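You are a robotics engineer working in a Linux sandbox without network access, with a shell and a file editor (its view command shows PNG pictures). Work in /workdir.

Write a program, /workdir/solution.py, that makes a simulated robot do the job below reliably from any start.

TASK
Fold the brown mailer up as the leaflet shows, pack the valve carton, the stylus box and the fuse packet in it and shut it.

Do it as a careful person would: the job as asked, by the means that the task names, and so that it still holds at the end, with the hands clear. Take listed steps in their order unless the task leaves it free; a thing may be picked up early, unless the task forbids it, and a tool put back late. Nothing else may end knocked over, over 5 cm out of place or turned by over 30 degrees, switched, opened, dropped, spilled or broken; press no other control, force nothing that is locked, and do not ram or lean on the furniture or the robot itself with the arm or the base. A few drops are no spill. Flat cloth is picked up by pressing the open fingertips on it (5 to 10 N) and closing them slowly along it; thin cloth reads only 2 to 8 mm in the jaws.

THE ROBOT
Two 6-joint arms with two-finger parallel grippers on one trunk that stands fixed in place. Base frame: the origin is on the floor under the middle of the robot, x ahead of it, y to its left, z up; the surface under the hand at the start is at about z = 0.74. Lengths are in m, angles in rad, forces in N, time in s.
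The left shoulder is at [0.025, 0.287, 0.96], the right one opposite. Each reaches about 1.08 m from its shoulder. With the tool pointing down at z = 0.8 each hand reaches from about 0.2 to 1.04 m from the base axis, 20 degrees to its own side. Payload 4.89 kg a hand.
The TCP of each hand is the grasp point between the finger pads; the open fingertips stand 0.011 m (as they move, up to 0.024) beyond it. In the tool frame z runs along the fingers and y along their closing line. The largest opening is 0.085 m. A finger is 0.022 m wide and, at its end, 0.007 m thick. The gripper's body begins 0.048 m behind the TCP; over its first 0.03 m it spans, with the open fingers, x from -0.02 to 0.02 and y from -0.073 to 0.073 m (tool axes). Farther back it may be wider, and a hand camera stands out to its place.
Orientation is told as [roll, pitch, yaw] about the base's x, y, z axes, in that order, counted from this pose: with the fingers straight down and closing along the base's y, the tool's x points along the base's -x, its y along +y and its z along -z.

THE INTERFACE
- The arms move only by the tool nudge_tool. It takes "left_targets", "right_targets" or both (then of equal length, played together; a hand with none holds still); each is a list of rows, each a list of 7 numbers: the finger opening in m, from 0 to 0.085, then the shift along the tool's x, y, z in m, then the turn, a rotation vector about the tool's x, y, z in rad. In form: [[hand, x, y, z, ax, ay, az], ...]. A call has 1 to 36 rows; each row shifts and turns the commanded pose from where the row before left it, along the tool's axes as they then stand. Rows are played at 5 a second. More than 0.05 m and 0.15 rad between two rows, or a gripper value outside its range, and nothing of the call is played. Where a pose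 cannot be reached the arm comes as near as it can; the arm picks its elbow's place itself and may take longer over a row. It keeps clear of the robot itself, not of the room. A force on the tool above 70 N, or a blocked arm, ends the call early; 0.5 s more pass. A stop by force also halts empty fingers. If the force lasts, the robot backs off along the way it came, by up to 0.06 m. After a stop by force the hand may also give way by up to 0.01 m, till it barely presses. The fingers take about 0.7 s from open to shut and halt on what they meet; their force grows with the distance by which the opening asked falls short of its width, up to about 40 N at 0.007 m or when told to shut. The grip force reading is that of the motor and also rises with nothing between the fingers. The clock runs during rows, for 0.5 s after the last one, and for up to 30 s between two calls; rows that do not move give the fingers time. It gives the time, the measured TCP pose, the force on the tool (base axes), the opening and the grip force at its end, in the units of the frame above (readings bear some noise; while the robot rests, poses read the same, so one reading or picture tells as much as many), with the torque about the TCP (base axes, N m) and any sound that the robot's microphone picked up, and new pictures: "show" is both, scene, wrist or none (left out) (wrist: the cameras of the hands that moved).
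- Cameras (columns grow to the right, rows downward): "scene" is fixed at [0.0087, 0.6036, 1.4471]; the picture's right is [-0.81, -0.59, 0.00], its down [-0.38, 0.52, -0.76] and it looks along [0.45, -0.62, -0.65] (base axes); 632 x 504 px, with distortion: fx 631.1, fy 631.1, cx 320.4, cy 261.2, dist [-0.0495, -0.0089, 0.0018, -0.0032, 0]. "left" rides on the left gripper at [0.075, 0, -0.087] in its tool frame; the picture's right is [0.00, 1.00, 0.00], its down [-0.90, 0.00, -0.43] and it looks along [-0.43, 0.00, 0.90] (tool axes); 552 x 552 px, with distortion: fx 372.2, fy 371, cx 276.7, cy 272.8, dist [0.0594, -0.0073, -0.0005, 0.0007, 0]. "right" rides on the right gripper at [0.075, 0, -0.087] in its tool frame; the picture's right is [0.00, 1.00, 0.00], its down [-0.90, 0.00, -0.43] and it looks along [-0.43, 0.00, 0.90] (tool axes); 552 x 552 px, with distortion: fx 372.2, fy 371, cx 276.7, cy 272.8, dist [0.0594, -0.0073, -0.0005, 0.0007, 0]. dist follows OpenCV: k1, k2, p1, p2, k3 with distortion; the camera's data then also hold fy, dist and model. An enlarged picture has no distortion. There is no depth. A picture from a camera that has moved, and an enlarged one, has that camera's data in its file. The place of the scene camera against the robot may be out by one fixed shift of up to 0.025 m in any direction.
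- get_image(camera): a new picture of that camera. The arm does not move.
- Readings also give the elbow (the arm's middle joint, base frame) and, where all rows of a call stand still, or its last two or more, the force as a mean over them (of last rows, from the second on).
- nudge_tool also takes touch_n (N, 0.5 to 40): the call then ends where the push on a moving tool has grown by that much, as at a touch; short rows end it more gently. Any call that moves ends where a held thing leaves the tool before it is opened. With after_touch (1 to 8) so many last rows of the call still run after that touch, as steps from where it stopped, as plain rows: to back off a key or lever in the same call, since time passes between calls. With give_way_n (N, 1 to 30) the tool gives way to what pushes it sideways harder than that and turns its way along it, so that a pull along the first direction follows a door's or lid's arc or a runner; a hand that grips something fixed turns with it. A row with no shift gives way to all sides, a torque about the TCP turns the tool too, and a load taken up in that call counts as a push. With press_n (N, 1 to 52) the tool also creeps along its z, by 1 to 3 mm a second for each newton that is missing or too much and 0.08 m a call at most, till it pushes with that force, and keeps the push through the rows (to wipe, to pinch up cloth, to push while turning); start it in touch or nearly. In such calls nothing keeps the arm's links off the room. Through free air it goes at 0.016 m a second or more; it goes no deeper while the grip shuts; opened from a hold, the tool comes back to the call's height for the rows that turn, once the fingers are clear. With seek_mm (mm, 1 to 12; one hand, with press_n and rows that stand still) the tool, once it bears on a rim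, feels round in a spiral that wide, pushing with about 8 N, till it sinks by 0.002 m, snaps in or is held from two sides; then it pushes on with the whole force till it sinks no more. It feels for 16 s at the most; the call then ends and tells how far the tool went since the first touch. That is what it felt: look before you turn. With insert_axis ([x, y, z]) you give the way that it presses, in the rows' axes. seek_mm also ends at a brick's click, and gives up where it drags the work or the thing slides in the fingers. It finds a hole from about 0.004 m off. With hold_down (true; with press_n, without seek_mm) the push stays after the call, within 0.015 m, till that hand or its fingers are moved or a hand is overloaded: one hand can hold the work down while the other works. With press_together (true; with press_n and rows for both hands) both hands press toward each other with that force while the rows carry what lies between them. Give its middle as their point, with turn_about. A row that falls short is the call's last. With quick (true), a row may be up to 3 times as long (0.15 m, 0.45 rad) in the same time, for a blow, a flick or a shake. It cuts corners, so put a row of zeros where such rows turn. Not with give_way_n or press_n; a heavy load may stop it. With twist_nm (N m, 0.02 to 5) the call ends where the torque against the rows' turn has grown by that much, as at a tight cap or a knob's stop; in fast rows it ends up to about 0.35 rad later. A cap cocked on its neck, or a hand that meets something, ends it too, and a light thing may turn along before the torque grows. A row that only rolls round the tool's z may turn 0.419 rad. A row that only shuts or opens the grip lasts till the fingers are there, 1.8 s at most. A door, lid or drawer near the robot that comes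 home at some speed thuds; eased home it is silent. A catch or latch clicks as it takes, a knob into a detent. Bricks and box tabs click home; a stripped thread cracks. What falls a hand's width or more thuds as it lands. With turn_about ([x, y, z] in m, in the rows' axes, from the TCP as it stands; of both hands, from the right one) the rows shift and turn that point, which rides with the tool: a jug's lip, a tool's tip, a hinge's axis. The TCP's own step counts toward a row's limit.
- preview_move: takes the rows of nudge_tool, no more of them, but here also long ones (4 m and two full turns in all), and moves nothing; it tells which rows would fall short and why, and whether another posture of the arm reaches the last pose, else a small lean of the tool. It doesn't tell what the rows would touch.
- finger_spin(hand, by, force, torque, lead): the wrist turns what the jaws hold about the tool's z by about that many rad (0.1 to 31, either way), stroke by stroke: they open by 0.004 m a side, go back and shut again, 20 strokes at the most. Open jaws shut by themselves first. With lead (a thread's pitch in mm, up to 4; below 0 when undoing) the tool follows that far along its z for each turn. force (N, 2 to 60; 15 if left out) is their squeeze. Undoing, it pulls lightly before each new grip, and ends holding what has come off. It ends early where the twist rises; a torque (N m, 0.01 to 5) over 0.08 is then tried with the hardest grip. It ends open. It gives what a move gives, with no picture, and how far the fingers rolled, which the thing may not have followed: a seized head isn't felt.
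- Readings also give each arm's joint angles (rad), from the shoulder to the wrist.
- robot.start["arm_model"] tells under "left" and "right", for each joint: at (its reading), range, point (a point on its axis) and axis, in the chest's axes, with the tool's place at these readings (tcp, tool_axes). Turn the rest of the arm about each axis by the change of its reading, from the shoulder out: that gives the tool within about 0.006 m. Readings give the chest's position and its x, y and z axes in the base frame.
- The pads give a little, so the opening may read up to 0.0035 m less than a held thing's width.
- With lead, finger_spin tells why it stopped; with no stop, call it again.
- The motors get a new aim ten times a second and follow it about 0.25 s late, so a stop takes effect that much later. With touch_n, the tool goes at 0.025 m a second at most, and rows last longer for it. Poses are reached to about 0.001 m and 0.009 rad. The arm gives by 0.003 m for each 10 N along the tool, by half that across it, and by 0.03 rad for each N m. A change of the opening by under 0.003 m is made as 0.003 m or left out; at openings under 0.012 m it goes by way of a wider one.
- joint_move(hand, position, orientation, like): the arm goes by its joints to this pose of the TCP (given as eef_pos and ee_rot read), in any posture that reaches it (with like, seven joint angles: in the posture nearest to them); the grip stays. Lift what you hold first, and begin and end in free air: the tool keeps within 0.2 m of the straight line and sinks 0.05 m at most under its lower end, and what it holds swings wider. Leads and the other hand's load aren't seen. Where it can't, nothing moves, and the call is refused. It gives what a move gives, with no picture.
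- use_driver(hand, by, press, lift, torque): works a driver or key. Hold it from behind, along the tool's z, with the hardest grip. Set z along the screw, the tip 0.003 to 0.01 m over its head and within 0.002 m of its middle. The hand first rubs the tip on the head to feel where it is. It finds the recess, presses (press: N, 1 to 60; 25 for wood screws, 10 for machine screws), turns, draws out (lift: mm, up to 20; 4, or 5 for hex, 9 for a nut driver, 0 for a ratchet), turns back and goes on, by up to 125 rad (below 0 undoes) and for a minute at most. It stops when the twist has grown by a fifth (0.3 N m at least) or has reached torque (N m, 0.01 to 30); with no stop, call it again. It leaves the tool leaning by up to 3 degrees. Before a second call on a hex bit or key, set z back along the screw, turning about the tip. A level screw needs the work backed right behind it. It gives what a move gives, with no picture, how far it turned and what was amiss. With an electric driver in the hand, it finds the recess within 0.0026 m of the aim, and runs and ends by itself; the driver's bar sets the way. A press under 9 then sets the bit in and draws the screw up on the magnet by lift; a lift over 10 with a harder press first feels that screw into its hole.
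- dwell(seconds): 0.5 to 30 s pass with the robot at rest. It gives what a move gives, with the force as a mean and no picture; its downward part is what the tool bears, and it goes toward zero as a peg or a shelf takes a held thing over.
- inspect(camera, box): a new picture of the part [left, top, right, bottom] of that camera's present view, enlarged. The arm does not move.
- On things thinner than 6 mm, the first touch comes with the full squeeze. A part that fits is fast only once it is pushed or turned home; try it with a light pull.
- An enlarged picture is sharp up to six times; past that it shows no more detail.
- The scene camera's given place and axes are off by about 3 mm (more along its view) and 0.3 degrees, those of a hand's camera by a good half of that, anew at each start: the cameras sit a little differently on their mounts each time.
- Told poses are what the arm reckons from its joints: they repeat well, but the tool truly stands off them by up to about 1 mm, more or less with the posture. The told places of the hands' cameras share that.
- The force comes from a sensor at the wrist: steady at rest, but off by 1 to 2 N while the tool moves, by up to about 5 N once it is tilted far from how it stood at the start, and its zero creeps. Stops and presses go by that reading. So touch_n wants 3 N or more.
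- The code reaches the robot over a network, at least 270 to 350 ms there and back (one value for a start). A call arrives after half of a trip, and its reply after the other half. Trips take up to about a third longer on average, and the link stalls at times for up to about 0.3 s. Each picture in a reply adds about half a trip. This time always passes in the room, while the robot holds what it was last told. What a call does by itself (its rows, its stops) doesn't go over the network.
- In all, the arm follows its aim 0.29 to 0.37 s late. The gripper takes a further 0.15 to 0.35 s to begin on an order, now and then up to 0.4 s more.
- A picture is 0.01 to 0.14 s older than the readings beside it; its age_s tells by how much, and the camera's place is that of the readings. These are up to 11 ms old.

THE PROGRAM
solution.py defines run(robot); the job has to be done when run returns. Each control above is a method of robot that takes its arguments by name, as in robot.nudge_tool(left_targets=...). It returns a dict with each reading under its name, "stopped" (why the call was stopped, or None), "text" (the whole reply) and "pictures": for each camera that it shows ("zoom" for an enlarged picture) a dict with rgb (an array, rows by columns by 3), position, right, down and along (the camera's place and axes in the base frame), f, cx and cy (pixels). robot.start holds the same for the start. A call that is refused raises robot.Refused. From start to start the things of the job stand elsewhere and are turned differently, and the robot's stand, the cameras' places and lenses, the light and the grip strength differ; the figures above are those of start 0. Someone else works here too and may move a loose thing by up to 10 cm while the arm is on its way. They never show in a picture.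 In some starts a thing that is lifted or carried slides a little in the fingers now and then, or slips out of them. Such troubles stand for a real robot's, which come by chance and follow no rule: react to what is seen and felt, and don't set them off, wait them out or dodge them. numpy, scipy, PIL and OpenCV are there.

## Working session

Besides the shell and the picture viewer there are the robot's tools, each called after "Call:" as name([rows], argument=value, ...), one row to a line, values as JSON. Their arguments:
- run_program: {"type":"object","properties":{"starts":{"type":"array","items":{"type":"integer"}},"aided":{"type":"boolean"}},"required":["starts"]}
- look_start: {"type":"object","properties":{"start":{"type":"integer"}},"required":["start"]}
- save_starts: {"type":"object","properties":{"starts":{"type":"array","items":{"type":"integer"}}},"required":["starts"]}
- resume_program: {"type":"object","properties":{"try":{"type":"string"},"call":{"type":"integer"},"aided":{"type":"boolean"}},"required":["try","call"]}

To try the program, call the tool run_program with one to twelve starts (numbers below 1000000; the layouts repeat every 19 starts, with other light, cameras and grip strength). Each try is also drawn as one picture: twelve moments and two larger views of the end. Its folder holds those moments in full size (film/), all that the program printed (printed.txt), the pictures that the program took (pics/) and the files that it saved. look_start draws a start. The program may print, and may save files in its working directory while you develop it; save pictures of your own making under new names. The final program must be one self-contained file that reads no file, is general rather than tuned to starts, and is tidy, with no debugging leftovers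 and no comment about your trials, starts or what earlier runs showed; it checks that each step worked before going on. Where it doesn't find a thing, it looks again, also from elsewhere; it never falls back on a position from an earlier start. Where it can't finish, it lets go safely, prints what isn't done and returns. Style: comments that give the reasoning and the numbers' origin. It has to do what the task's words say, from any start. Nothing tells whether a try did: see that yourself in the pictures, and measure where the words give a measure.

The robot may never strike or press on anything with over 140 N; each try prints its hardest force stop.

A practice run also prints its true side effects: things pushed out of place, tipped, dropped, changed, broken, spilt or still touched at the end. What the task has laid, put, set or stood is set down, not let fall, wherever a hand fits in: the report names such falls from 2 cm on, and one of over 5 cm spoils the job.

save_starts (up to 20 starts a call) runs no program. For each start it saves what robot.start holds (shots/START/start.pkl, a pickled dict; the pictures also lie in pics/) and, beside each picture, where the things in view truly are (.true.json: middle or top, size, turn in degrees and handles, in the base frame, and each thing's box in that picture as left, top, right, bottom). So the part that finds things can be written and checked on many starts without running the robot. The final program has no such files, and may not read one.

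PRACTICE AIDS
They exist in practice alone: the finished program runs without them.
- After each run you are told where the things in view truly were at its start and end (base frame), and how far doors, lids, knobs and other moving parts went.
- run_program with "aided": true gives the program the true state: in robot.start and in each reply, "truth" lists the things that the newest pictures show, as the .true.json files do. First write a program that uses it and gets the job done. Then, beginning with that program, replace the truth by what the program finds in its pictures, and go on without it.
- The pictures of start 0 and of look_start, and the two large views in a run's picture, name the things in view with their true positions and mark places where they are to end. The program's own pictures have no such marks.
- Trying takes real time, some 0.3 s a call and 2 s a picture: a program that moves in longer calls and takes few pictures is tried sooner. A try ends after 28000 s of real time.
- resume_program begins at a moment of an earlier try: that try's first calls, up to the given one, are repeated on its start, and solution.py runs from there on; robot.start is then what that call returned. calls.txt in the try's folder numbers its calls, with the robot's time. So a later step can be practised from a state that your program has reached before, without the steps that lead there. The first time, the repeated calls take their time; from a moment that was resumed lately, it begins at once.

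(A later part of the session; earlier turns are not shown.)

```bash
cd /workdir; sed -n 200,700p solution.py
```

```text
# ---------------------------------------------------------------- seeing the mailer

def ramp(value, start, width):
    return np.clip((value - start) / width, 0, 1)


class View:
    """A hand camera's picture without its distortion; kind holds how much each pixel looks like card and table."""

    def __init__(self, pic, hand):
        self.hand = hand
        self.K = np.array([[pic['f'], 0, pic['cx']], [0, pic['fy'], pic['cy']], [0, 0, 1]])
        self.told = np.array(pic['position']) * 1000, np.array([pic['right'], pic['down'], pic['along']])
        self.rgb = cv2.GaussianBlur(cv2.undistort(np.float32(pic['rgb']), self.K, np.array(pic['dist'])), (0, 0), 0.7)
        # Ratios of colours do not change with the light's strength. The card is redder than green by over a tenth,
        # the green table is not. Red that nears clipping is made up for, and under 28 counts a colour is only grain.
        r, g, b = np.moveaxis(self.rgb + 2, -1, 0)
        warm = np.log(r / g) + 0.3 * ramp(r, 215, 35)
        card = ramp(warm, 0.05, 0.08) * ramp(np.log(r / b), 0.1, 0.08) * ramp(r, 28, 8)
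        table = ramp(warm, 0.1, -0.06) * ramp(np.log(g / b), 0.04, 0.06) * ramp(g, 28, 8)
        self.kind = np.dstack([card, table]).astype(np.float32)
        self.mount(np.zeros(6))

    def mount(self, error):
        """Corrects the camera's told place by a shift along its own axes and a turn."""
        eye, axes = self.told
        self.eye, self.axes = eye + error[:3] @ axes, rot(error[3:], 1).T @ axes
        return self

    def without(self, hand):
        """Blanks out the other hand: balls of its girth along its axis, from the fingers to the wrist."""
        for back, radius in ((-10, 20), (20, 35), (70, 66), (120, 55), (170, 50), (220, 55), (270, 65)):
            ball = hand.p - hand.R[:, 2] * back
            depth = (ball - self.eye) @ self.axes[2]
            if depth > 2 * radius:
                middle = np.int32(self.project(ball)).tolist()
                cv2.circle(self.kind, middle, int(radius * self.K[0, 0] / depth), (0, 0), -1)
        return self

    def project(self, P):
        q = (P - self.eye) @ self.axes.T @ self.K.T
        return q[..., :2] / np.maximum(q[..., 2:], 1)

    def ground(self, px, z=TABLE):
        """The point at height z that this pixel shows."""
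        ray = np.concatenate([px, np.ones_like(px[..., :1])], -1) @ np.linalg.inv(self.K).T @ self.axes
        return self.eye + ray * (z - self.eye[2]) / np.minimum(ray[..., 2:], -0.05)


def sample(image, px):
    return cv2.remap(image, np.float32(px), None, cv2.INTER_LINEAR)


def outline_points():
    """Points every 5 mm round each panel (panel, place, outward normal), and each panel's bounding planes."""
    points, planes = [], []
    for i, (_, _, _, outline) in enumerate(PANELS.values()):
        V = np.c_[outline, np.zeros(len(outline))]
        planes.append([(*EZ, T / 2), (*-EZ, T / 2)])
        for a, b in zip(V, np.roll(V, -1, 0)):
            out = unit(np.cross(b - a, EZ))
            out *= np.sign(out @ (a - V.mean(0)))
            planes[-1].append((*out, out @ a))
            n = round(np.linalg.norm(b - a) / 5)
            points += [(i, *(a + (b - a) * (j + 0.5) / n), *out) for j in range(n)]
    points = np.array(points)
    return points[:, 0].astype(int), points[:, 1:4], points[:, 4:], [np.array(p) for p in planes]


PANEL_OF, EDGE_AT, EDGE_OUT, PLANES = outline_points()
CARRIES = np.array([[carries(crease, panel) for panel in PANELS] for crease in PANELS])
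# The table keeps the floor's own creases from folding outward; the others can.
LOWEST = np.array([-2 if PANELS[name][0] == 'floor' else -60 for name in CREASES])


def edges(view, F, angles):
    """The points of the card's edges that this view should show.

    For each: its place, its pixel, the edge's normal in the picture, the pixels that it moves along that normal
    per mm in space, whether the table lies behind it (skyline), and its panel. Last, where the panels lie.
    """
    parts = [(F.M @ R, F.pt(t)) for R, t in placed(angles).values()]
    R, t = (np.array(v)[PANEL_OF] for v in zip(*parts))
    P, out = np.einsum('nij,nj->ni', R, EDGE_AT) + t, np.einsum('nij,nj->ni', R, EDGE_OUT)
    face = R[:, :, 2] * np.sign(dot(R[:, :, 2], view.eye - P))[:, None]
    P = P + face * T / 2
    ray = P - view.eye
    across = unit(np.cross(np.cross(out, face), ray))
    across *= np.sign(dot(across, out))[:, None]
    length = np.linalg.norm(ray, axis=1)
    # One ray is cast 3 px outside the edge and one just inside it. An edge shows where the first meets no panel
    # till well behind it, and the second none before it.
    rays = unit(ray + across * length[:, None] * np.array([0.008, -0.002])[:, None, None])
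    hit = np.full((2, len(P)), np.inf)
    for i, ((Ri, ti), planes) in enumerate(zip(parts, PLANES)):
        rate = rays @ Ri @ planes[:, :3].T + 1e-12
        at = (planes[:, 3] - planes[:, :3] @ ((view.eye - ti) @ Ri)) / rate
        enter, leave = np.where(rate < 0, at, 0).max(-1), np.where(rate > 0, at, np.inf).min(-1)
        hit = np.where((enter < leave) & (PANEL_OF != i), np.minimum(hit, enter), hit)
    px = view.project(P)
    sight = ray / length[:, None]
    # Edges that are seen end on or lie within 8 px of the picture's border tell nothing.
    oblique = np.abs(dot(np.cross(out, face), sight)) < 0.97
    oblique &= (dot(face, sight) < -0.06) | (dot(out, sight) < -0.5)
    keep = (hit[0] > length + 10) & (hit[1] > length - 10) & oblique & (np.abs(px - 275.5) < 268).all(1)
    step = view.project(P + across) - px
    along = unit(view.project(P + np.cross(out, face)) - px)
    normal = along[:, ::-1] * [1, -1]
    normal *= np.sign(dot(normal, step))[:, None]
    gain = across * dot(normal, step)[:, None]
    return P[keep], px[keep], normal[keep], gain[keep], np.isinf(hit[0])[keep], PANEL_OF[keep], parts


def match(view, px, normal, skyline, span):
    """How far (px, up to span) along its normal each edge is really seen, whether it is, and whether it could be.

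    An edge is a crest of contrast with card 3 px inside it and, 3 px outside, what the model expects there.
    """
    u = np.arange(-span - 3, span + 4.0)
    at = px[:, None] + normal[:, None] * u[:, None]
    rgb, kind = sample(view.rgb, at), sample(view.kind, at)
    # Grain grows with the root of the brightness.
    contrast = np.abs(rgb[:, 2:] - rgb[:, :-2]).sum(-1) / np.sqrt(rgb[:, 1:-1].sum(-1) + 30)
    beyond = np.where(skyline[:, None], kind[:, 6:, 1], kind[:, 6:, 0])
    peak = contrast[:, 2:-2]
    crest = (peak >= contrast[:, 1:-3]) & (peak >= contrast[:, 3:-1])
    score = crest * np.minimum(peak, 5) * kind[:, :-6, 0] * beyond * (1 - 0.5 * (u[3:-3] / span) ** 2)
    j, n = score.argmax(1), np.arange(len(px))
    a, b, c = (contrast[n, j + d] for d in (1, 2, 3))
    shift = u[j + 3] + np.clip(0.5 * (c - a) / np.maximum(2 * b - a - c, 1e-6), -0.5, 0.5)
    clear = np.minimum(kind[:, span].sum(1), kind[:, span + 6].sum(1)) > 0.6
    # Card against card needs twice the contrast, since shadows and the flutes make such lines too.
    return shift, score[n, j] > np.where(skyline, 0.5, 1.0), clear


def refine(views, guess, slack, spans=(12, 12, 8, 5, 3, 3, 2), error=None):
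    """Fits the shape to the edges by Gauss-Newton steps, seeking them within ever fewer pixels.

    slack tells how far each crease may be from the guess. With error, the spread of the camera's six mounting
    errors, these are fitted too. The result's score ranks rival fits, and its quality is the number of edge
    points found for each one that is missed.
    """
    start = np.r_[guess.F.o[:2], guess.F.yaw, [guess[n] for n in CREASES], np.zeros(6)]
    sigma = np.r_[20, 20, 10, [slack.get(n, 0.3) for n in CREASES], np.full(6, 1e-4) if error is None else error]
    s = start.copy()
    for span in spans:
        shape = Shape(Frame(*s[:3]), dict(zip(CREASES, s[3:])))
        H, b = np.diag(sigma ** -2), (start - s) / sigma ** 2
        shape.found, shape.missed = np.zeros((2, len(PANELS)))
        for view in views:
            if error is not None:
                view.mount(s[-6:])
            P, px, normal, gain, skyline, panel, parts = edges(view, shape.F, shape.angles)
            if not len(P):
                continue
            shift, found, clear = match(view, px, normal, skyline, span)

            def turn(axis, point):
                return np.radians(dot(gain, np.cross(axis, P - point)))
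            J = [gain[:, 0], gain[:, 1], turn(EZ, shape.F.o)]
            for i, name in enumerate(CREASES, 1):
                (R, t), (_, point, axis, _) = parts[i], PANELS[name]
                J.append(turn(R @ axis, R @ [*point, 0] + t) * CARRIES[i, panel])
            J = np.array(J + [-gain @ a for a in view.axes] + [-turn(a, view.eye) for a in view.axes])
            weight = found * np.where(skyline, 1, 0.3) / (1 + (shift / (0.35 * span)) ** 2)
            H, b = H + J * weight @ J.T, b + J @ (weight * shift)
            np.add.at(shape.found, panel, found)
            np.add.at(shape.missed, panel, clear & ~found)
        s += np.linalg.solve(H, b)
        s[3:-6] = np.maximum(s[3:-6], LOWEST)
    shape.F, shape.angles, shape.error = Frame(*s[:3]), dict(zip(CREASES, s[3:])), s[-6:]
    # The panels that have just been moved decide between rivals; the many points of the rest would drown them.
    shape.score = (shape.found - shape.missed) @ [1 if slack.get(name, 0) > 5 else 0.2 for name in PANELS]
    # A wrong fit misses about as many points as it finds. The floor of 28 makes a sound one need 70 points.
    shape.quality = shape.found.sum() / max(28, shape.missed.sum())
    shape.sound = shape.quality > 2.5
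    return shape


def search(views, guess, span, turn):
    """The shift (up to span) and turn of this shape that best put card inside its outline and table outside.

    Steps of 10 mm and 5 degrees come near enough for refine to take over.
    """
    steps = np.arange(-span, span + 1, 10)
    shifts = np.stack(np.meshgrid(steps, steps, 0), -1).reshape(-1, 1, 3)
    best = (-np.inf, guess.F)
    for yaw in guess.F.yaw + np.arange(-turn, turn + 1, 5):
        F, total = Frame(*guess.F.o[:2], yaw), np.zeros(len(shifts))
        for view in views:
            P, _, _, gain, skyline, _, _ = edges(view, F, guess.angles)
            P, out = P[skyline][::3], 9 * unit(gain[skyline][::3])
            if len(P):
                inside, outside = (sample(view.kind, view.project(P + d + shifts)) for d in (-out, out))
                total += (inside[..., 0] * outside[..., 1]).sum(1)
        best = max(best, (total.max(), Frame(*(F.o + shifts[total.argmax(), 0])[:2], yaw)), key=lambda c: c[0])
    return Shape(best[1], guess.angles)


def cover(view, shape):
    """The pixels that the mailer covers, with 3 px to spare."""
    mask = np.zeros(view.rgb.shape[:2], np.uint8)
    for name, (R, t) in placed(shape.angles).items():
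        corners = np.array([(x, y, z) for x, y in PANELS[name][3] for z in (-T, T)]) @ R.T + t
        cv2.fillConvexPoly(mask, cv2.convexHull(np.int32(view.project(shape.F.pt(corners)).round())), 1)
    return cv2.dilate(mask, np.ones((7, 7))) > 0


def standing_out(view, shape):
    """The area (mm2) of card that joins the mailer but lies outside this shape's outline."""
    inside, card = cover(view, shape), np.uint8(view.kind[..., 0] > 0.5)
    labels = cv2.connectedComponents(card)[1]
    own = (labels == np.bincount(labels[inside & (card > 0)], minlength=1).argmax()) & (card > 0)
    return (own & ~inside).sum() * (np.linalg.norm(view.eye - shape.F.o) / view.K[0, 0]) ** 2


def lid_step(view, S, lid):
    """The contrast across the line where a lid at this angle would have its edge: lit top against shaded wing."""
    def brightness(x, z):
        line = [on({'back wall': 90, 'lid': lid}, 'lid', x, y, z) for y in range(165, 205, 2)]
        return sample(view.rgb, view.project(S.pt([line]))).sum(-1) + 1
    return abs(np.median(np.log(brightness(72, -T / 2) / brightness(77 + T / 2, 2.5))))


# ---------------------------------------------------------------- seeing the items and the room

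SIZES = {'valve carton': (72, 24, 24), 'stylus box': (52, 36, 18), 'fuse packet': (46, 38, 17)}  # as measured
CUBE = np.array([(x, y, z) for x in (-0.5, 0.5) for y in (-0.5, 0.5) for z in (0, 1)])
COMPASS = np.array(cs(np.arange(0, 360, 15)))
# The table as far as the arms reach, every 5 mm.
GRID = np.stack(np.meshgrid(np.arange(100, 1100, 5), np.arange(-700, 700, 5), TABLE, indexing='ij'), -1)[:, :, 0]


class Item:
    """A small box on the table; size is its length, width and height as it lies."""

    def __init__(self, x, y, yaw, size):
        self.at, self.yaw, self.size = np.array([x, y]), wrap(yaw, 180), size

    def frame(self):
        """Its long side lies along this frame's Y, as it will in the mailer."""
        return Frame(*self.at, self.yaw - 90)


def tint(view, name, yellow=0.38):
    """The pixels of this item's colour: the stylus box is blue, the fuse packet red and the valve carton yellow.

    Brown card loses about as much from red to green as from green to blue; red loses more in the first step and
    yellow more in the second: by about 0.5 in the logarithms, against 0.1 for card and up to 0.3 for shaded table.
    Deep shadow has no telling colour.
    """
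    r, g, b = np.log(np.moveaxis(view.rgb + 4, -1, 0))
    if name == 'stylus box':
        return (b - g > 0.04) & (b - r > 0.15)
    if name == 'fuse packet':
        return (r - g > 0.25) & (r - g > 2 * (g - b))
    return (g - b - 1.2 * (r - g) > yellow) & (r - g > -0.02) & (r > np.log(45))


def spot_item(views, name, shape):
    """The box of this size and colour that best explains a patch lying on the table, or None.

    A box fits where its outline reaches as far as the patch in every direction, within 2.2 mm.
    """
    a, b, c = SIZES[name]
    best, least = None, 2.2
    for view in views:
        seed = tint(view, name)
        # The valve carton's shaded sides look like card, so card away from the mailer counts toward its patch.
        mask = (seed | (view.kind[..., 0] > 0.5)) & ~cover(view, shape) if name == 'valve carton' else seed
        mask = cv2.morphologyEx(np.uint8(mask), cv2.MORPH_CLOSE, np.ones((3, 3)))
        mask = cv2.morphologyEx(mask, cv2.MORPH_OPEN, np.ones((3, 3)))
        _, labels, stats, middles = cv2.connectedComponentsWithStats(mask)
        for i in np.flatnonzero(stats[1:, 4] > 200) + 1:
            patch, middle = labels == i, view.ground(middles[i], TABLE + c / 2)
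            scale = (middle - view.eye) @ view.axes[2] / view.K[0, 0]
            if not 0.5 * b * c < stats[i, 4] * scale ** 2 < 3 * a * b or seed[patch].mean() < 0.1:
                continue
            # Without table round it, the patch is a drawing on the leaflet or a part of the robot.
            ring = cv2.dilate(np.uint8(patch), np.ones((13, 13))) > cv2.dilate(np.uint8(patch), np.ones((7, 7)))
            if view.kind[ring, 1].mean() < 0.35:
                continue
            extent = (np.argwhere(patch)[:, ::-1] @ COMPASS).max(0)
            # After a slip it may lie on a narrow face, but that is believed only where it fits clearly better.
            for size, doubt in (((a, b, c), 0), ((a, c, b), 0.6), ((b, c, a), 0.6)):
                def misfit(s):
                    gap = (view.project(Frame(*s).pt(CUBE * size)) @ COMPASS).max(0) - extent
                    return (gap - np.clip(gap.mean(), -1.5, 1.5)) * scale  # blur swells or shrinks a patch evenly
                for yaw in (0, 60, 120):
                    fit = least_squares(misfit, [*middle[:2], yaw], diff_step=1e-4, max_nfev=30)
                    error = np.sqrt(np.mean(fit.fun ** 2)) + doubt
                    if error < least:
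                        best, least = Item(*fit.x, size), error
    return best


def spot_near(view, name, F, bounds, yellow=0.38):
    """The low and high corner (mailer frame) of the patch of this item's colour within these bounds, or None.

    This serves in and beside the mailer, where a wall may hide much of it; 400 px are a quarter of its top.
    """
    mask = cv2.morphologyEx(np.uint8(tint(view, name, yellow)), cv2.MORPH_OPEN, np.ones((2, 2)))
    px = np.argwhere(mask)
    q = F.inv(view.ground(px[:, ::-1].astype(float), TABLE + T + SIZES[name][2]))[:, :2]
    patch = cv2.connectedComponents(cv2.dilate(mask, np.ones((9, 9))))[1][tuple(px.T)]
    within = (np.abs(q) < bounds).all(1)
    q = q[within & (patch == np.bincount(patch[within], minlength=1).argmax())]
    return np.percentile(q, [1, 99], axis=0) if len(q) > 400 else None


def map_room(views, blank, items):
    """How far each grid point is from anything but bare table, the blank and the items; and the leaflet's points.

    A point is table if any view shows it green. The leaflet is the large bright patch beyond the blank (over
    400 points, a hand's area) that no view shows green.
    """
    green, paper = np.zeros((2, *GRID.shape[:2]), bool)
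    for view in views:
        r, g, b = np.moveaxis(sample(view.rgb, view.project(GRID)), -1, 0)
        known = sample(np.uint8(cover(view, blank)), view.project(GRID)) > 0
        green |= known | (g > r) & (g > 1.1 * b) & (r < 230) & (g > 35)
        paper |= (r >= g) & (r > 130)
    for item in items:
        green |= np.linalg.norm(GRID[..., :2] - item.at, axis=-1) < 55
    paper = cv2.morphologyEx(np.uint8(paper & ~green), cv2.MORPH_CLOSE, np.ones((3, 3)))
    paper = cv2.morphologyEx(paper, cv2.MORPH_OPEN, np.ones((5, 5)))
    ahead = (GRID[..., 0] > blank.F.o[0] + 100) & (np.abs(GRID[..., 1]) < 420)
    _, labels, stats, _ = cv2.connectedComponentsWithStats(paper * np.uint8(ahead))
    leaflet = np.isin(labels, np.flatnonzero(stats[1:, 4] > 400) + 1)
    green = cv2.morphologyEx(np.uint8(green), cv2.MORPH_CLOSE, np.ones((5, 5))) & ~leaflet
    return 5 * cv2.distanceTransform(np.pad(green, 1), cv2.DIST_L2, 5)[1:-1, 1:-1], GRID[leaflet]


# ---------------------------------------------------------------- the arms

class Rig:
    """Drives the hands by poses in the base frame.

    cmd is the pose that each hand was last sent to, trail the way that it has come since its last look, and
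    clicks the count of clicks heard. A pose that is repeated in a path gives the arm (0.3 s late) or the fingers
    (about 1 s) time to arrive, at 0.2 s a row.
    """

    def __init__(self, robot):
        self.robot, self.last, self.clicks = robot, robot.start, 0
        self.cmd = {h: self.pose(h) for h in HANDS}
        self.trail = {h: [] for h in HANDS}

    def width(self, h):
        return self.last[h + '_width'] * 1000

    def pose(self, h):
        R = Rot.from_euler('xyz', self.last[h + '_ee_rot']).as_matrix() @ R0
        return Pose(np.array(self.last[h + '_eef_pos']) * 1000, R, float(np.clip(self.width(h), 0, 85)))

    def force(self, h):
        return np.array(self.last.get(h + '_mean force', self.last[h + '_ft_force']))

    def resync(self, h):
        self.cmd[h] = self.pose(h).moved(w=self.cmd[h].w)

    def path(self, h, poses, step=45, turn=8):
        """Steps through the poses, within a row's limits of 50 mm and 8.6 degrees.

        Blending twist and lean, not taking the shortest turn, keeps the wrist from winding up to its stop.
        """
        out, a = [], self.cmd[h]
        for b in poses:
            (ta, la), (tb, lb) = twist_lean(a.R), twist_lean(b.R)
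            swing = np.hypot(tb - ta, np.linalg.norm(lb - la))
            n = int(max(1, np.ceil(np.linalg.norm(b.p - a.p) / step), np.ceil(swing / turn)))
            for u in np.arange(1, n + 1) / n:
                out.append(Pose(a.p + (b.p - a.p) * u, attitude(ta + (tb - ta) * u, la + (lb - la) * u), b.w))
            a = b
        return out

    def rows(self, h, path):
        rows, a = [], self.cmd[h]
        for b in path:
            turn = Rot.from_matrix(a.R.T @ b.R).as_rotvec()
            rows.append([float(v) for v in (b.w / 1000, *(a.R.T @ (b.p - a.p) / 1000), *turn)])
            a = b
        return rows

    def play(self, paths, carrying=False, roughly=False, show='none', **options):
        """Plays the hands' paths together, 36 rows a call. True if a touch that was asked for ended them.

        Any other stop raises Stuck, and so does ending over 5 mm short of the aim, unless roughly will do.
        """
        n = max(map(len, paths.values()))
        paths = {h: p + p[-1:] * (n - len(p)) for h, p in paths.items()}
        for i in range(0, n, 36):
            targets = {h + '_targets': self.rows(h, p[i:i + 36]) for h, p in paths.items()}
            self.last = self.robot.nudge_tool(**targets, show=show if i + 36 >= n else 'none', **options)
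            stop = self.last['stopped']
            self.clicks += bool(re.search('heard:.*click', self.last['text']))
            row = re.search(r'row (\d+)', stop or '')
            done = min(n, i + (36 if not stop else int(row[1]) - 1 if row else 0))
            short = False
            for h, p in paths.items():
                self.trail[h] += p[i:done]
                self.cmd[h] = p[min(done, n - 1) if stop else done - 1]
                beyond = h + ' hand out of reach' in self.last['text']
                short |= beyond and np.linalg.norm(self.pose(h).p - self.cmd[h].p) > 5
                if stop or beyond or 'press_n' in options:
                    self.resync(h)
            if short and not stop and not roughly:
                raise Stuck('a place is out of reach')
            if stop and 'left the tool' in stop and not carrying:
                # Card that slides from between the fingers as it is folded is no loss.
                rest = {h: self.path(h, p[done:done + 1]) + p[done + 1:] for h, p in paths.items()}
                return self.play(rest, carrying, roughly, show, **options)
            if stop and ('touch_n' not in options or 'left the tool' in stop):
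                raise Stuck(stop)
            if stop:
                return True
        return False

    def go(self, h, *poses, step=45, turn=8, **options):
        return self.play({h: self.path(h, poses, step, turn)}, **options)

    @staticmethod
    def raised(pose, z):
        """The pose, lifted if need be till its fingertips are z over the table."""
        return pose.moved(EZ * max(0, TABLE + z - pose.tips[2]))

    def over(self, h, pose, z, *then, **options):
        """Up till the fingertips are z over the table, across, and down to the pose."""
        return self.go(h, self.raised(self.cmd[h], z), self.raised(pose, z), pose, *then, **options)

    def touch(self, h, pose, newton=5, **options):
        """Goes toward the pose at 10 mm/s till something is felt; gives the height that was left."""
        self.go(h, pose, step=2, touch_n=newton, **options)
        return self.pose(h).p[2] - pose.p[2]

    def hold_down(self, h, newton):
        """Presses straight down, and keeps pressing while the other hand works."""
        a = self.cmd[h]
        self.play({h: [a] * 6}, press_n=newton, insert_axis=[float(v) for v in a.R.T @ -EZ], hold_down=True)

    def let_go(self, h):
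        """Lifts the hand off what it bears on; fingers that are apart open a little more."""
        self.resync(h)
        a = self.cmd[h].moved(w=min(85, self.cmd[h].w + 10 * (self.cmd[h].w > 0)))
        self.play({h: [a.moved(EZ * z) for z in (0, 10, 20, 25, 25)]}, roughly=True)
        self.resync(h)

    def back_out(self, h):
        """The way that the hand came in is the one way known to be open."""
        try:
            if self.trail[h]:
                self.go(h, *self.trail[h][::-1], roughly=True)
        except Stuck:
            self.let_go(h)

    def wait(self, seconds):
        for left in range(seconds, 0, -30):
            self.last = self.robot.dwell(seconds=min(left, 30))


# ---------------------------------------------------------------- the moves
#
# Each move is laid out on the model: a point of a panel is carried round its crease, and the fingertips follow it.
# S is the mailer's frame, mirrored so that the working hand is the near one; so a move that names the right side
# serves the left as well. seen is the shape that the last look showed.
#
# The leans and camera bearings are those that keep the hand's body off the table, the standing panels and the other
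# hand. Besides its camera and knuckles, the hand has a connector box on its back (58 from its axis, 82 to 120
# behind the TCP) that must pass the upright lid; that is why most moves lean toward the robot.

# The shut fingertips' corners (22 by twice 7), and the shoulders where the fingers thicken, 6 further up.
TIP = np.array([(x, y, 0.0) for x in (-11, 11) for y in (-7, 7)] + [(x, y, -6.0) for x in (-8, 8) for y in (-12, 12)])
FINGER = np.array([(0, 0, 0), (0, 7, 0), (0, 12, -6)], float)  # one finger's profile: pad, back and shoulder
STIFFNESS = 2.2  # N/mm by which the arm resists a sideways push on its fingertips


def against(S, P, n, cam, lean):
    """Shut fingertips bearing on the plane through P with outward normal n."""
    R = attitude(cam + 180, lean)
    corners = TIP[:4 if abs(R[:, 0] @ n) > 0.95 else 8] @ R.T
    return S.tool(P - (corners @ n).min() * n, cam, lean)


def land(g, h, at, over, clear=27):
    """Feels down from the clear height to where at(0) would touch; gives how much higher the surface was met.

    The move aims 5 too deep, and the arm has given by 0.3 when it stops. A surface that is further off than the
    table's height is in doubt is not the one that was meant.
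    """
    g.over(h, at(clear), over, at(clear))
    dz = g.touch(h, at(-5)) - 5.3
    if not -4.5 < dz < 5:
        raise Stuck(f'met a surface {dz:.0f} mm off its height')
    return dz


def preload(g, h, at, newton):
    """Pushes the fingertips on an edge, at(mm) being the pose that far into it; gives the depth for this force.
```

```bash
cd /workdir; sed -n 700,1330p solution.py | head -330
```

```text
    The edge's place is known to 3 mm, and the force that is felt makes up for that.
    """
    free, depth = g.force(h), newton / STIFFNESS
    g.go(h, at(-5), *[at(depth - 1)] * 3, step=4)
    felt = (free - g.force(h)) @ unit(at(1).p - at(0).p)
    depth += np.clip((newton - felt) / STIFFNESS - 1, -3, 3)
    g.go(h, *[at(depth)] * 2)
    return depth


def holding(S, place, z):
    """The far hand's pose, z over the place where it holds the mailer down. It leans away from the near hand."""
    if place == 'flat floor':  # on two fingertips, which keep the blank from turning
        return S.tool([10, 0, T + z], 180, (-25, 0), 50, at=(11, 0, 0))
    if place == 'side panel':  # clear of the walls as they are bent over the floor
        return S.tool([-172, 0, T + z], 180, (-15, 0), 50, at=(11, 0, 0))
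    if place == 'front of floor':  # close to the front crease, so that the wall rises and not the floor
        return S.tool([-30, -22, T + z], 180, (-37, 0), at=(11, 0, 0))
    if place == 'floor':  # askew between the raised walls, where the knuckles have most room
        return against(S, np.array([-20, 1, T + z]), EZ, -132, (-10, -6))
    return S.tool([-89.5, -18, 60.5 + z], 180, (-15, 0), 36, at=(-3.5, 0, 0))  # 'rim': on the rolled side wall


def drag(g, frames, corners):
    """Slides the blank through the frames; each hand stands in one of the corners between an ear and a side panel.

    The ear ends at x = 131.3 and the side panel at y = 53.5, so the middle of the fingertips stands at (138.3, 64.5)
    plus some play. They glide 0.5 over the table: much higher, and they would ride up on the card.
    """
    midway = frames[0].yaw + wrap(frames[-1].yaw - frames[0].yaw) / 2
    cam = -90 if abs(wrap(midway + 90)) < 90 else 90  # cameras toward the robot, where the wrists can turn most

    def at(h, F, z, play=3):
        corner = F.pt([*np.multiply(corners[h], (138.3 + play, 64.5 + play)), 0])
        return Frame(*corner[:2], F.yaw + cam + 90).tool([0, 0, z])
    dz = {h: land(g, h, lambda z: at(h, frames[0], z, 9), 110) + 0.5 for h in HANDS}
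    g.play({h: [at(h, frames[0], dz[h], 9)] + [at(h, F, dz[h]) for F in frames + frames[-1:]]
            + [at(h, frames[-1], z, 9) for z in (1, 10, 40, 80)] for h in HANDS})


def lift_lid(g, S, seen):
    """Lifts lid and back wall off the table to 70 degrees, which leaves some 27: room for a finger under the wing.

    Flat card cannot be pinched up, but a fingertip that is pushed on its cut edge takes it along by friction. That
    needs 5 N, and at 8 N the blank would turn under the other hand; aiming 7 into the card gives a push between.
    The finger takes the tuck flap's side, 18 beyond the lid's corner.
    """
    h = S.near

    def at(t, out, dz=0):
        edge = on({'back wall': t, 'lid': min(10, t * 0.7)}, 'lid', 73, 227, -T / 2)  # the lid's crease bends too
        lean = (np.interp(t, [0, 12, 50], [3.5, 12, 25]), 0)
        return S.tool(edge + EX * out + EZ * dz, -90, lean, 50, at=(0, -25, 0))
    # An edge that is already off the table is taken where it is; the lid's lever is 0.66 of the back wall's.
    t0 = max(0, (seen['back wall'] + 0.66 * seen['lid']) / 1.46)
    t0, dz = (0, land(g, h, lambda z: at(0, 7, z), 120)) if t0 < 1.5 else (t0, 0)
    if t0:
        g.over(h, at(t0, 25), 150)
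    g.go(h, at(t0, 6, dz), *[at(t0, -7, dz)] * 2, step=4)
    g.go(h, *[at(t, -7 - min(t, 40) * 0.08, dz) for t in (2, 5, 9, 14, 20, 27, 34, 41, 48, 55, 62, 70) if t > t0])
    g.go(h, at(60, -9), at(50, -8), at(42, -6), at(36, -2), at(32, 10), at(32, 80), step=20)


def swing_lid(g, S, seen):
    """A finger under the lid's wing swings the back wall over to 139 degrees, which leaves some 67.

    The card's edge rides on the finger 20 behind its tip. On this long lever the lid's own crease stays straight.
    """
    h = S.near

    def at(t, lid=8, out=0):
        lean = np.interp(t, [40, 80, 120], [25, 5, 0])
        point = on({'back wall': t, 'lid': lid}, 'lid', 96, 200, -T / 2)
        slope = np.array([0, *cs(max(t + lid, 90 - lean))])
        return S.tool(point - 20 * slope + EY * out, 0, (0, lean), 50, at=(0, -25, 0))
    t0 = seen['back wall'] + 0.6 * seen['lid'] - 4
    g.over(h, at(t0, 0, 20).moved(S.M @ [70, 0, 20]), 200, at(t0, 0, 20), at(t0, 0))
    g.go(h, *map(at, np.arange(t0, 139, 7)[1:]), at(139), at(139))
    g.go(h, *map(at, np.arange(132, 55, -8)), at(58).moved(S.M @ [70, 0, 0]))


def bend_back(g, S, seen, peak, dwell):
    """Pushes the back wall over to the peak angle, 12 below its top crease, and holds it there.

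    The hand comes in from the side and leans far out, to pass beside the lid and its wing.
    """
    h, aside = S.near, S.M @ [110, 0, 20]

    def at(t, out=0):
        a = {'back wall': t}
        lean = (np.interp(t, [120, 160], [48, 35]), np.interp(t, [50, 80, 110], [38, 18, 0]))
        return against(S, on(a, 'back wall', 58, 98, -T / 2 - out), facing(a, 'back wall'), -90, lean)
    t0 = min(seen['back wall'] - 6, 72)
    g.over(h, at(t0, 10).moved(aside), 170)
    g.go(h, at(t0, 10), step=25)
    g.go(h, *map(at, np.arange(t0, peak, 7)), at(peak), at(peak))
    g.wait(dwell)
    g.go(h, *map(at, np.arange(peak, t0, -6)), at(t0, 5), at(t0, 5).moved(aside))


def prise_front(g, S, seen):
    """Lifts the front wall by friction on its cut edge to 55 degrees, which leaves over 20.

    The crease resists with about 4 N at the edge. With a friction of 0.57 that takes a push of 7 N; 16 is safe.
    """
    h = S.near

    def at(t, depth, dz, out=0):
        edge = on({'front wall': t}, 'front wall', -22, -109.7 + depth, -T / 2)
        return against(S, edge + [0, -out, dz], -EY, -90, (5, -2))
    g.go(h, S.tool([110, -120, 150]))  # round the other hand's camera
    t0 = seen['front wall'] * (seen['front wall'] > 3)
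    dz = land(g, h, lambda z: at(0, -7, z), 80)
    depth = preload(g, h, lambda mm: at(t0, mm, dz), 16)
    g.go(h, *[at(t, depth, dz) for t in np.linspace(t0, 55, 12)[1:]])
    g.go(h, at(55, 0, dz + 10, 10), at(55, 0, dz + 5, 40), step=10)
    g.go(h, S.tool([110, -120, 110]))


def bend_front(g, S, seen, peak, dwell, x):
    """Pushes the front wall over to the peak angle, at x along it, and holds it there.

    While the wall is flatter than the fingers, its edge rides on their side; then the tips push 12 below the edge.
    """
    h = S.near

    def at(t, out=0):
        a, lean = {'front wall': t}, (15, -np.interp(t, [30, 80, 120], [15, 8, 5]))
        if t < 90 + lean[1]:
            R = attitude(90, lean)
            P, n = on(a, 'front wall', x, -109.7, -T / 2) + R[:, 2] * np.interp(t, [15, 30], [8, 14]), R[:, 0]
        else:
            P, n = on(a, 'front wall', x, -97.7, -T / 2), facing(a, 'front wall')
        return against(S, P - EY * out, n, -90, lean)
    t0 = np.clip(seen['front wall'] - 4, 20, 70)
    g.go(h, S.tool([110, -120, 150]))
    g.over(h, at(t0, 20), 90, at(t0))
    g.go(h, *map(at, np.arange(t0, peak, 6)), at(peak), at(peak))
    g.wait(dwell)
    g.go(h, *map(at, np.arange(peak, 70, -7)), at(70, 20), at(70, 20).moved(EZ * 50), S.tool([110, -120, 110]))


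def fold_ear(g, S, end, seen, dwell):
    """Pushes an ear in to 164 degrees, 34 from its crease, which leaves it about square.

    The sweep starts at -42, outside an ear that was bent the wrong way while its wall was raised.
    """
    h, name, ky = S.near, f'right {end} ear', 1 if end == 'back' else -1
    # The hand's camera bearing and its leans toward +X and +Y, at these angles of the ear.
    stations = [-30, 10, 35, 60, 95, 160]
    hand = {'back': ([0, -30, -60, -90, -105, -105], [32, 32, 30, 25, 18, 15], [15, 5, -5, -12, -18, -25]),
            'front': ([-75, -90, -90, -90, -90, -80], [22, 20, 18, 16, 16, 20], [-6, -8, -5, -3, -3, 4])}[end]

    def at(t):
        a = {end + ' wall': seen[end + ' wall'] - 2, name: t}
        cam, *lean = (np.interp(t, stations, values) for values in hand)
        return against(S, on(a, name, 119, ky * 66.5, -T / 2), facing(a, name), cam, lean)
    g.over(h, at(-42).moved(S.M @ [70, 0, 10]), 170, at(-42).moved(S.M @ [20, 0, 3]), at(-42))
    g.go(h, *map(at, np.linspace(-42, 164, 21)[1:]), at(164))
    g.wait(dwell)
    g.go(h, *map(at, np.linspace(164, 75, 9)[1:]), at(75).moved(S.M @ [70, 0, 0]))


def lift_side(g, S):
    """Raises a side panel to 80 degrees, which leaves some 35.

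    Pushed hard on its end, the panel would buckle at its two middle creases. So a light push on the edge (x = 209)
    first lifts it by 33, along the arc that the sagging panel follows; that leaves a gap of a few mm under it.
    The fingertips slip in there and carry the panel round the floor's crease (x = 88.2), 10 behind their ends.
    """
    h = S.near

    def at(x, z, lean=0, up=0):
        return S.tool([x, 0, z], 0, (lean, 0), at=(-11, 0, -up))

    def edge(z, out=0):
        return at(209 - z * z / 155 + out, z + dz)

    def arc(t, radius, lean):
        c, s = cs(t)
        return at(88.2 + radius * c, radius * s + dz, lean, 10)
    dz = land(g, h, lambda z: at(219, z), 100)
    g.go(h, at(218, dz), *[at(209, dz)] * 2, step=4)
    g.go(h, *map(edge, (4, 9, 15, 22, 28, 33, 33)))
    g.go(h, *[edge(*p) for p in ((27, 0), (21, 0.5), (15, 1), (11, 2), (8, 4), (6, 8))], at(220, 3), at(220, dz))
    g.go(h, *[arc(*p) for p in ((4.8, 122, 0), (4.8, 120.5, 0), (8, 120, 3), (12, 120, 12), (16, 119.5, 22),
                                (21, 119, 32), (28, 118, 40), (35, 116, 45), (42, 114, 45), (50, 112, 45),
                                (60, 112, 45), (70, 112, 45), (80, 112, 45), (80, 112, 45))])
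    g.go(h, *[arc(t, 112, 45) for t in (70, 60, 50, 40, 30)], arc(28, 145, 32), step=20)


def roll_side(g, S):
    """Rolls the side panel over the ears.

    One finger stands the panel up against the ears, goes over the top with it and draws the inner wall down and
    back. Toward the end, the other finger backs the outer wall from outside.
    """
    h = S.near

    def at(outer, top, inner, s, lean, outside=None):
        """The three creases' angles, the finger's distance from the last, the lean, and the other finger's x."""
        a = {'right outer wall': outer, 'right wall top': top, 'right inner wall': inner}
        profile = FINGER @ attitude(90, (lean, 0)).T
        P = on(a, 'right inner wall', 153.2 + s, 0, -T / 2)
        P -= profile[np.argmin(profile @ facing(a, 'right inner wall'))]
        w = 60 if outside is None else (outside - P[0]) / cs(lean)[0]
        return S.tool(P, -90, (lean, -8), w, at=(0, w / 2, 0))
    g.over(h, at(30, 0, 0, 46, 20).moved(S.M @ [50, 0, 0]), 150, at(35, 0, 0, 46, 20))
    g.go(h, *[at(*p) for p in ((50, 3, 3, 46, 20), (70, 5, 5, 46, 15), (90, 7, 6, 48, 10), (92, 15, 12, 50, 10),
                               (92, 35, 13, 50, 10))], step=8)
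    # The fingers lag behind the arm, so from here on each station is a call of its own.
    for p in ((92, 60, 13, 50, 10), (91, 80, 13, 46, 10), (90, 96, 14, 42, 10), (90, 98, 30, 42, 8, 91),
              (90, 98, 45, 42, 5, 91), (90, 95, 62, 42, 3, 91), (90, 86, 82, 42, 0, 90.5), (90, 82, 94, 42, 0, 90),
              (90, 86, 96, 42, 0, 89.5)):
        g.go(h, at(*p), at(*p), step=8)


def pinch_side(g, S, afresh):
    """Pinches the rolled side low down and draws it down, which brings its tabs to their slots.

    Outer wall, ear and inner wall are 8.1 thick, so an opening of 7 squeezes them; their middle is at x = 85.
    """
    h = S.near

    def at(z, w):
        return S.tool([85, 0, z], -90, (0, -8), w)
    if afresh:
        g.go(h, *[at(110, 60)] * 4)
        g.go(h, at(19, 60), *[at(19, 30)] * 3, *[at(19, 7)] * 5, step=12)
    for z in (17, 14):
        g.go(h, *[at(z, 7)] * 3, step=8)
    g.go(h, *[at(14, 30)] * 3, at(120, 30))


def seat(g, S, newton):
    """Presses on the rolled side's top to drive its tabs home; gives the height at which it bears that force."""
    def at(z):
        return S.tool([85, -5, z], -90, (0, -6))
    g.over(S.near, at(72), 110, at(72))
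    height = 54 + g.touch(S.near, at(54), newton)
    g.go(S.near, at(70), at(110))
    return height


def rake(g, S, distance):
    """Draws the item at S's origin that far off the room's wall, with the hand leaning away from the wall."""
    def at(x, z):
        return against(S, np.array([x, 0, z]), EZ, 0, (-35, 0))
    g.go(S.near, g.cmd[S.near].moved(w=0))
    g.over(S.near, at(55, 35), 110, at(55, 35))
    if g.touch(S.near, at(55, 4), 6) < 3:
        g.go(S.near, at(25 - distance, 4), at(35 - distance, 4), step=10)


def push_item(g, h, F, span, way):
    """Pushes a packed item toward a side wall till its far face is at |x| = 61; the lid's wings come down at 73."""
    def at(x, z):
        return F.tool([x, np.clip(span[:, 1].mean(), -5, 8), T + z], -90, (0, -9))
    near, far = np.sort(way * span[:, 0])
    start, end = way * np.clip(near - 22, -45, 45), way * (54 - (far - near))
    g.go(h, g.cmd[h].moved(w=0))
    g.over(h, at(start, 32), 110, at(start, 32))
    if g.touch(h, at(start, 5), 6) < 3:
        g.touch(h, at(end, 5), 8)
        g.go(h, at(end - 8 * way, 5))


def shove(g, h, F, shift):
    """Slides the open mailer along its X, from inside: the fingers' shoulder meets the side wall at |x| = 67."""
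    def at(x):
        return F.tool([np.sign(shift) * x, 4, 45], -90, (0, -9))
    g.go(h, g.cmd[h].moved(w=0))
    g.over(h, at(45), 110, at(45))
    g.go(h, at(67 + abs(shift)), at(52 + abs(shift)), step=8)


def fold_flap(g, S, seen):
    """Folds the tuck flap to 105 degrees, which leaves some 55.

    A push would only bend the upright lid over, so the level hand takes the flap by its faces and turns it.
    """
    h = S.near

    def at(t, w, out=0):
        a = {'back wall': seen['back wall'], 'lid': seen['lid'], 'tuck flap': t}
        return S.tool(on(a, 'tuck flap', 47 + out, 245.2), 90 + sum(a.values()), (90, 0)).moved(w=w)
    t0 = seen['tuck flap']
    g.over(h, at(t0, 60, 60), 180)
    g.go(h, *[at(t0, 60)] * 2, step=20)
    g.go(h, *[at(t0, 0)] * 6)
    g.go(h, *[at(t, 0) for t in np.r_[np.arange(t0, 105, 6), 105, 105]])
    g.go(h, *[at(t, 0) for t in np.linspace(105, 60, 7)])
    g.go(h, *[at(60, 30)] * 4, at(60, 30, 60))


def fold_wing(g, S, dwell):
    """Pushes a wing of the lid in to 165 degrees, 36 from its crease, which leaves it just past square."""
    h = S.near
    # At these angles of the wing: how back wall and lid yield to the push, then the hand's bearing and leans.
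    stations = [0, 30, 90, 130, 170]
    table = ([87, 90, 88, 84, 81], [0, 8, 0, -3, -6],
             [180, 180, 165, 145, 130], [55, 55, 55, 50, 42], [5, 0, -18, -38, -50])

    def at(t):
        back, lid, cam, *lean = (np.interp(t, stations, values) for values in table)
        a = {'back wall': back, 'lid': lid, 'right lid wing': t}
        return against(S, on(a, 'right lid wing', 113, 157.7, -T / 2), facing(a, 'right lid wing'), cam, lean)
    g.over(h, at(-30).moved(S.M @ [50, 0, 20]), 170, at(-30).moved(S.M @ [25, 0, 5]), at(-30))
    g.go(h, *map(at, np.linspace(-30, 165, 25)[1:]), at(165))
    g.wait(dwell)
    g.go(h, *map(at, np.linspace(165, 75, 10)[1:]), at(75).moved(S.M @ [45, 0, 10]))


def tuck_flap(g, S, seen):
    """Draws the lid down with the tuck flap held in, till the flap's edge is inside the front wall.

    The open hand straddles the flap's crease: one finger bends the flap while the other rests on the lid. To pass
    the front wall's edge, the flap must be folded by over 105 degrees when the lid is at 60.
    """
    h, w = S.near, 50

    def at(lid, flap, s, out=0):
        """The lid's and the flap's angle, and the finger's distance from the crease between them."""
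        a = {'back wall': 90, 'lid': lid, 'tuck flap': flap}
        off_lid = s * cs(flap)[1] + T / 2 * (1 - cs(flap)[0])
        lean = (6, min(15, 90 - lid - np.degrees(np.arcsin(off_lid / w))))
        profile = FINGER @ attitude(180, lean).T
        P = on(a, 'tuck flap', 22, 209.2 + s, -T / 2 - out) - profile[np.argmin(profile @ facing(a, 'tuck flap'))]
        return S.tool(P, 0, lean, w, at=(0, w / 2, 0))
```

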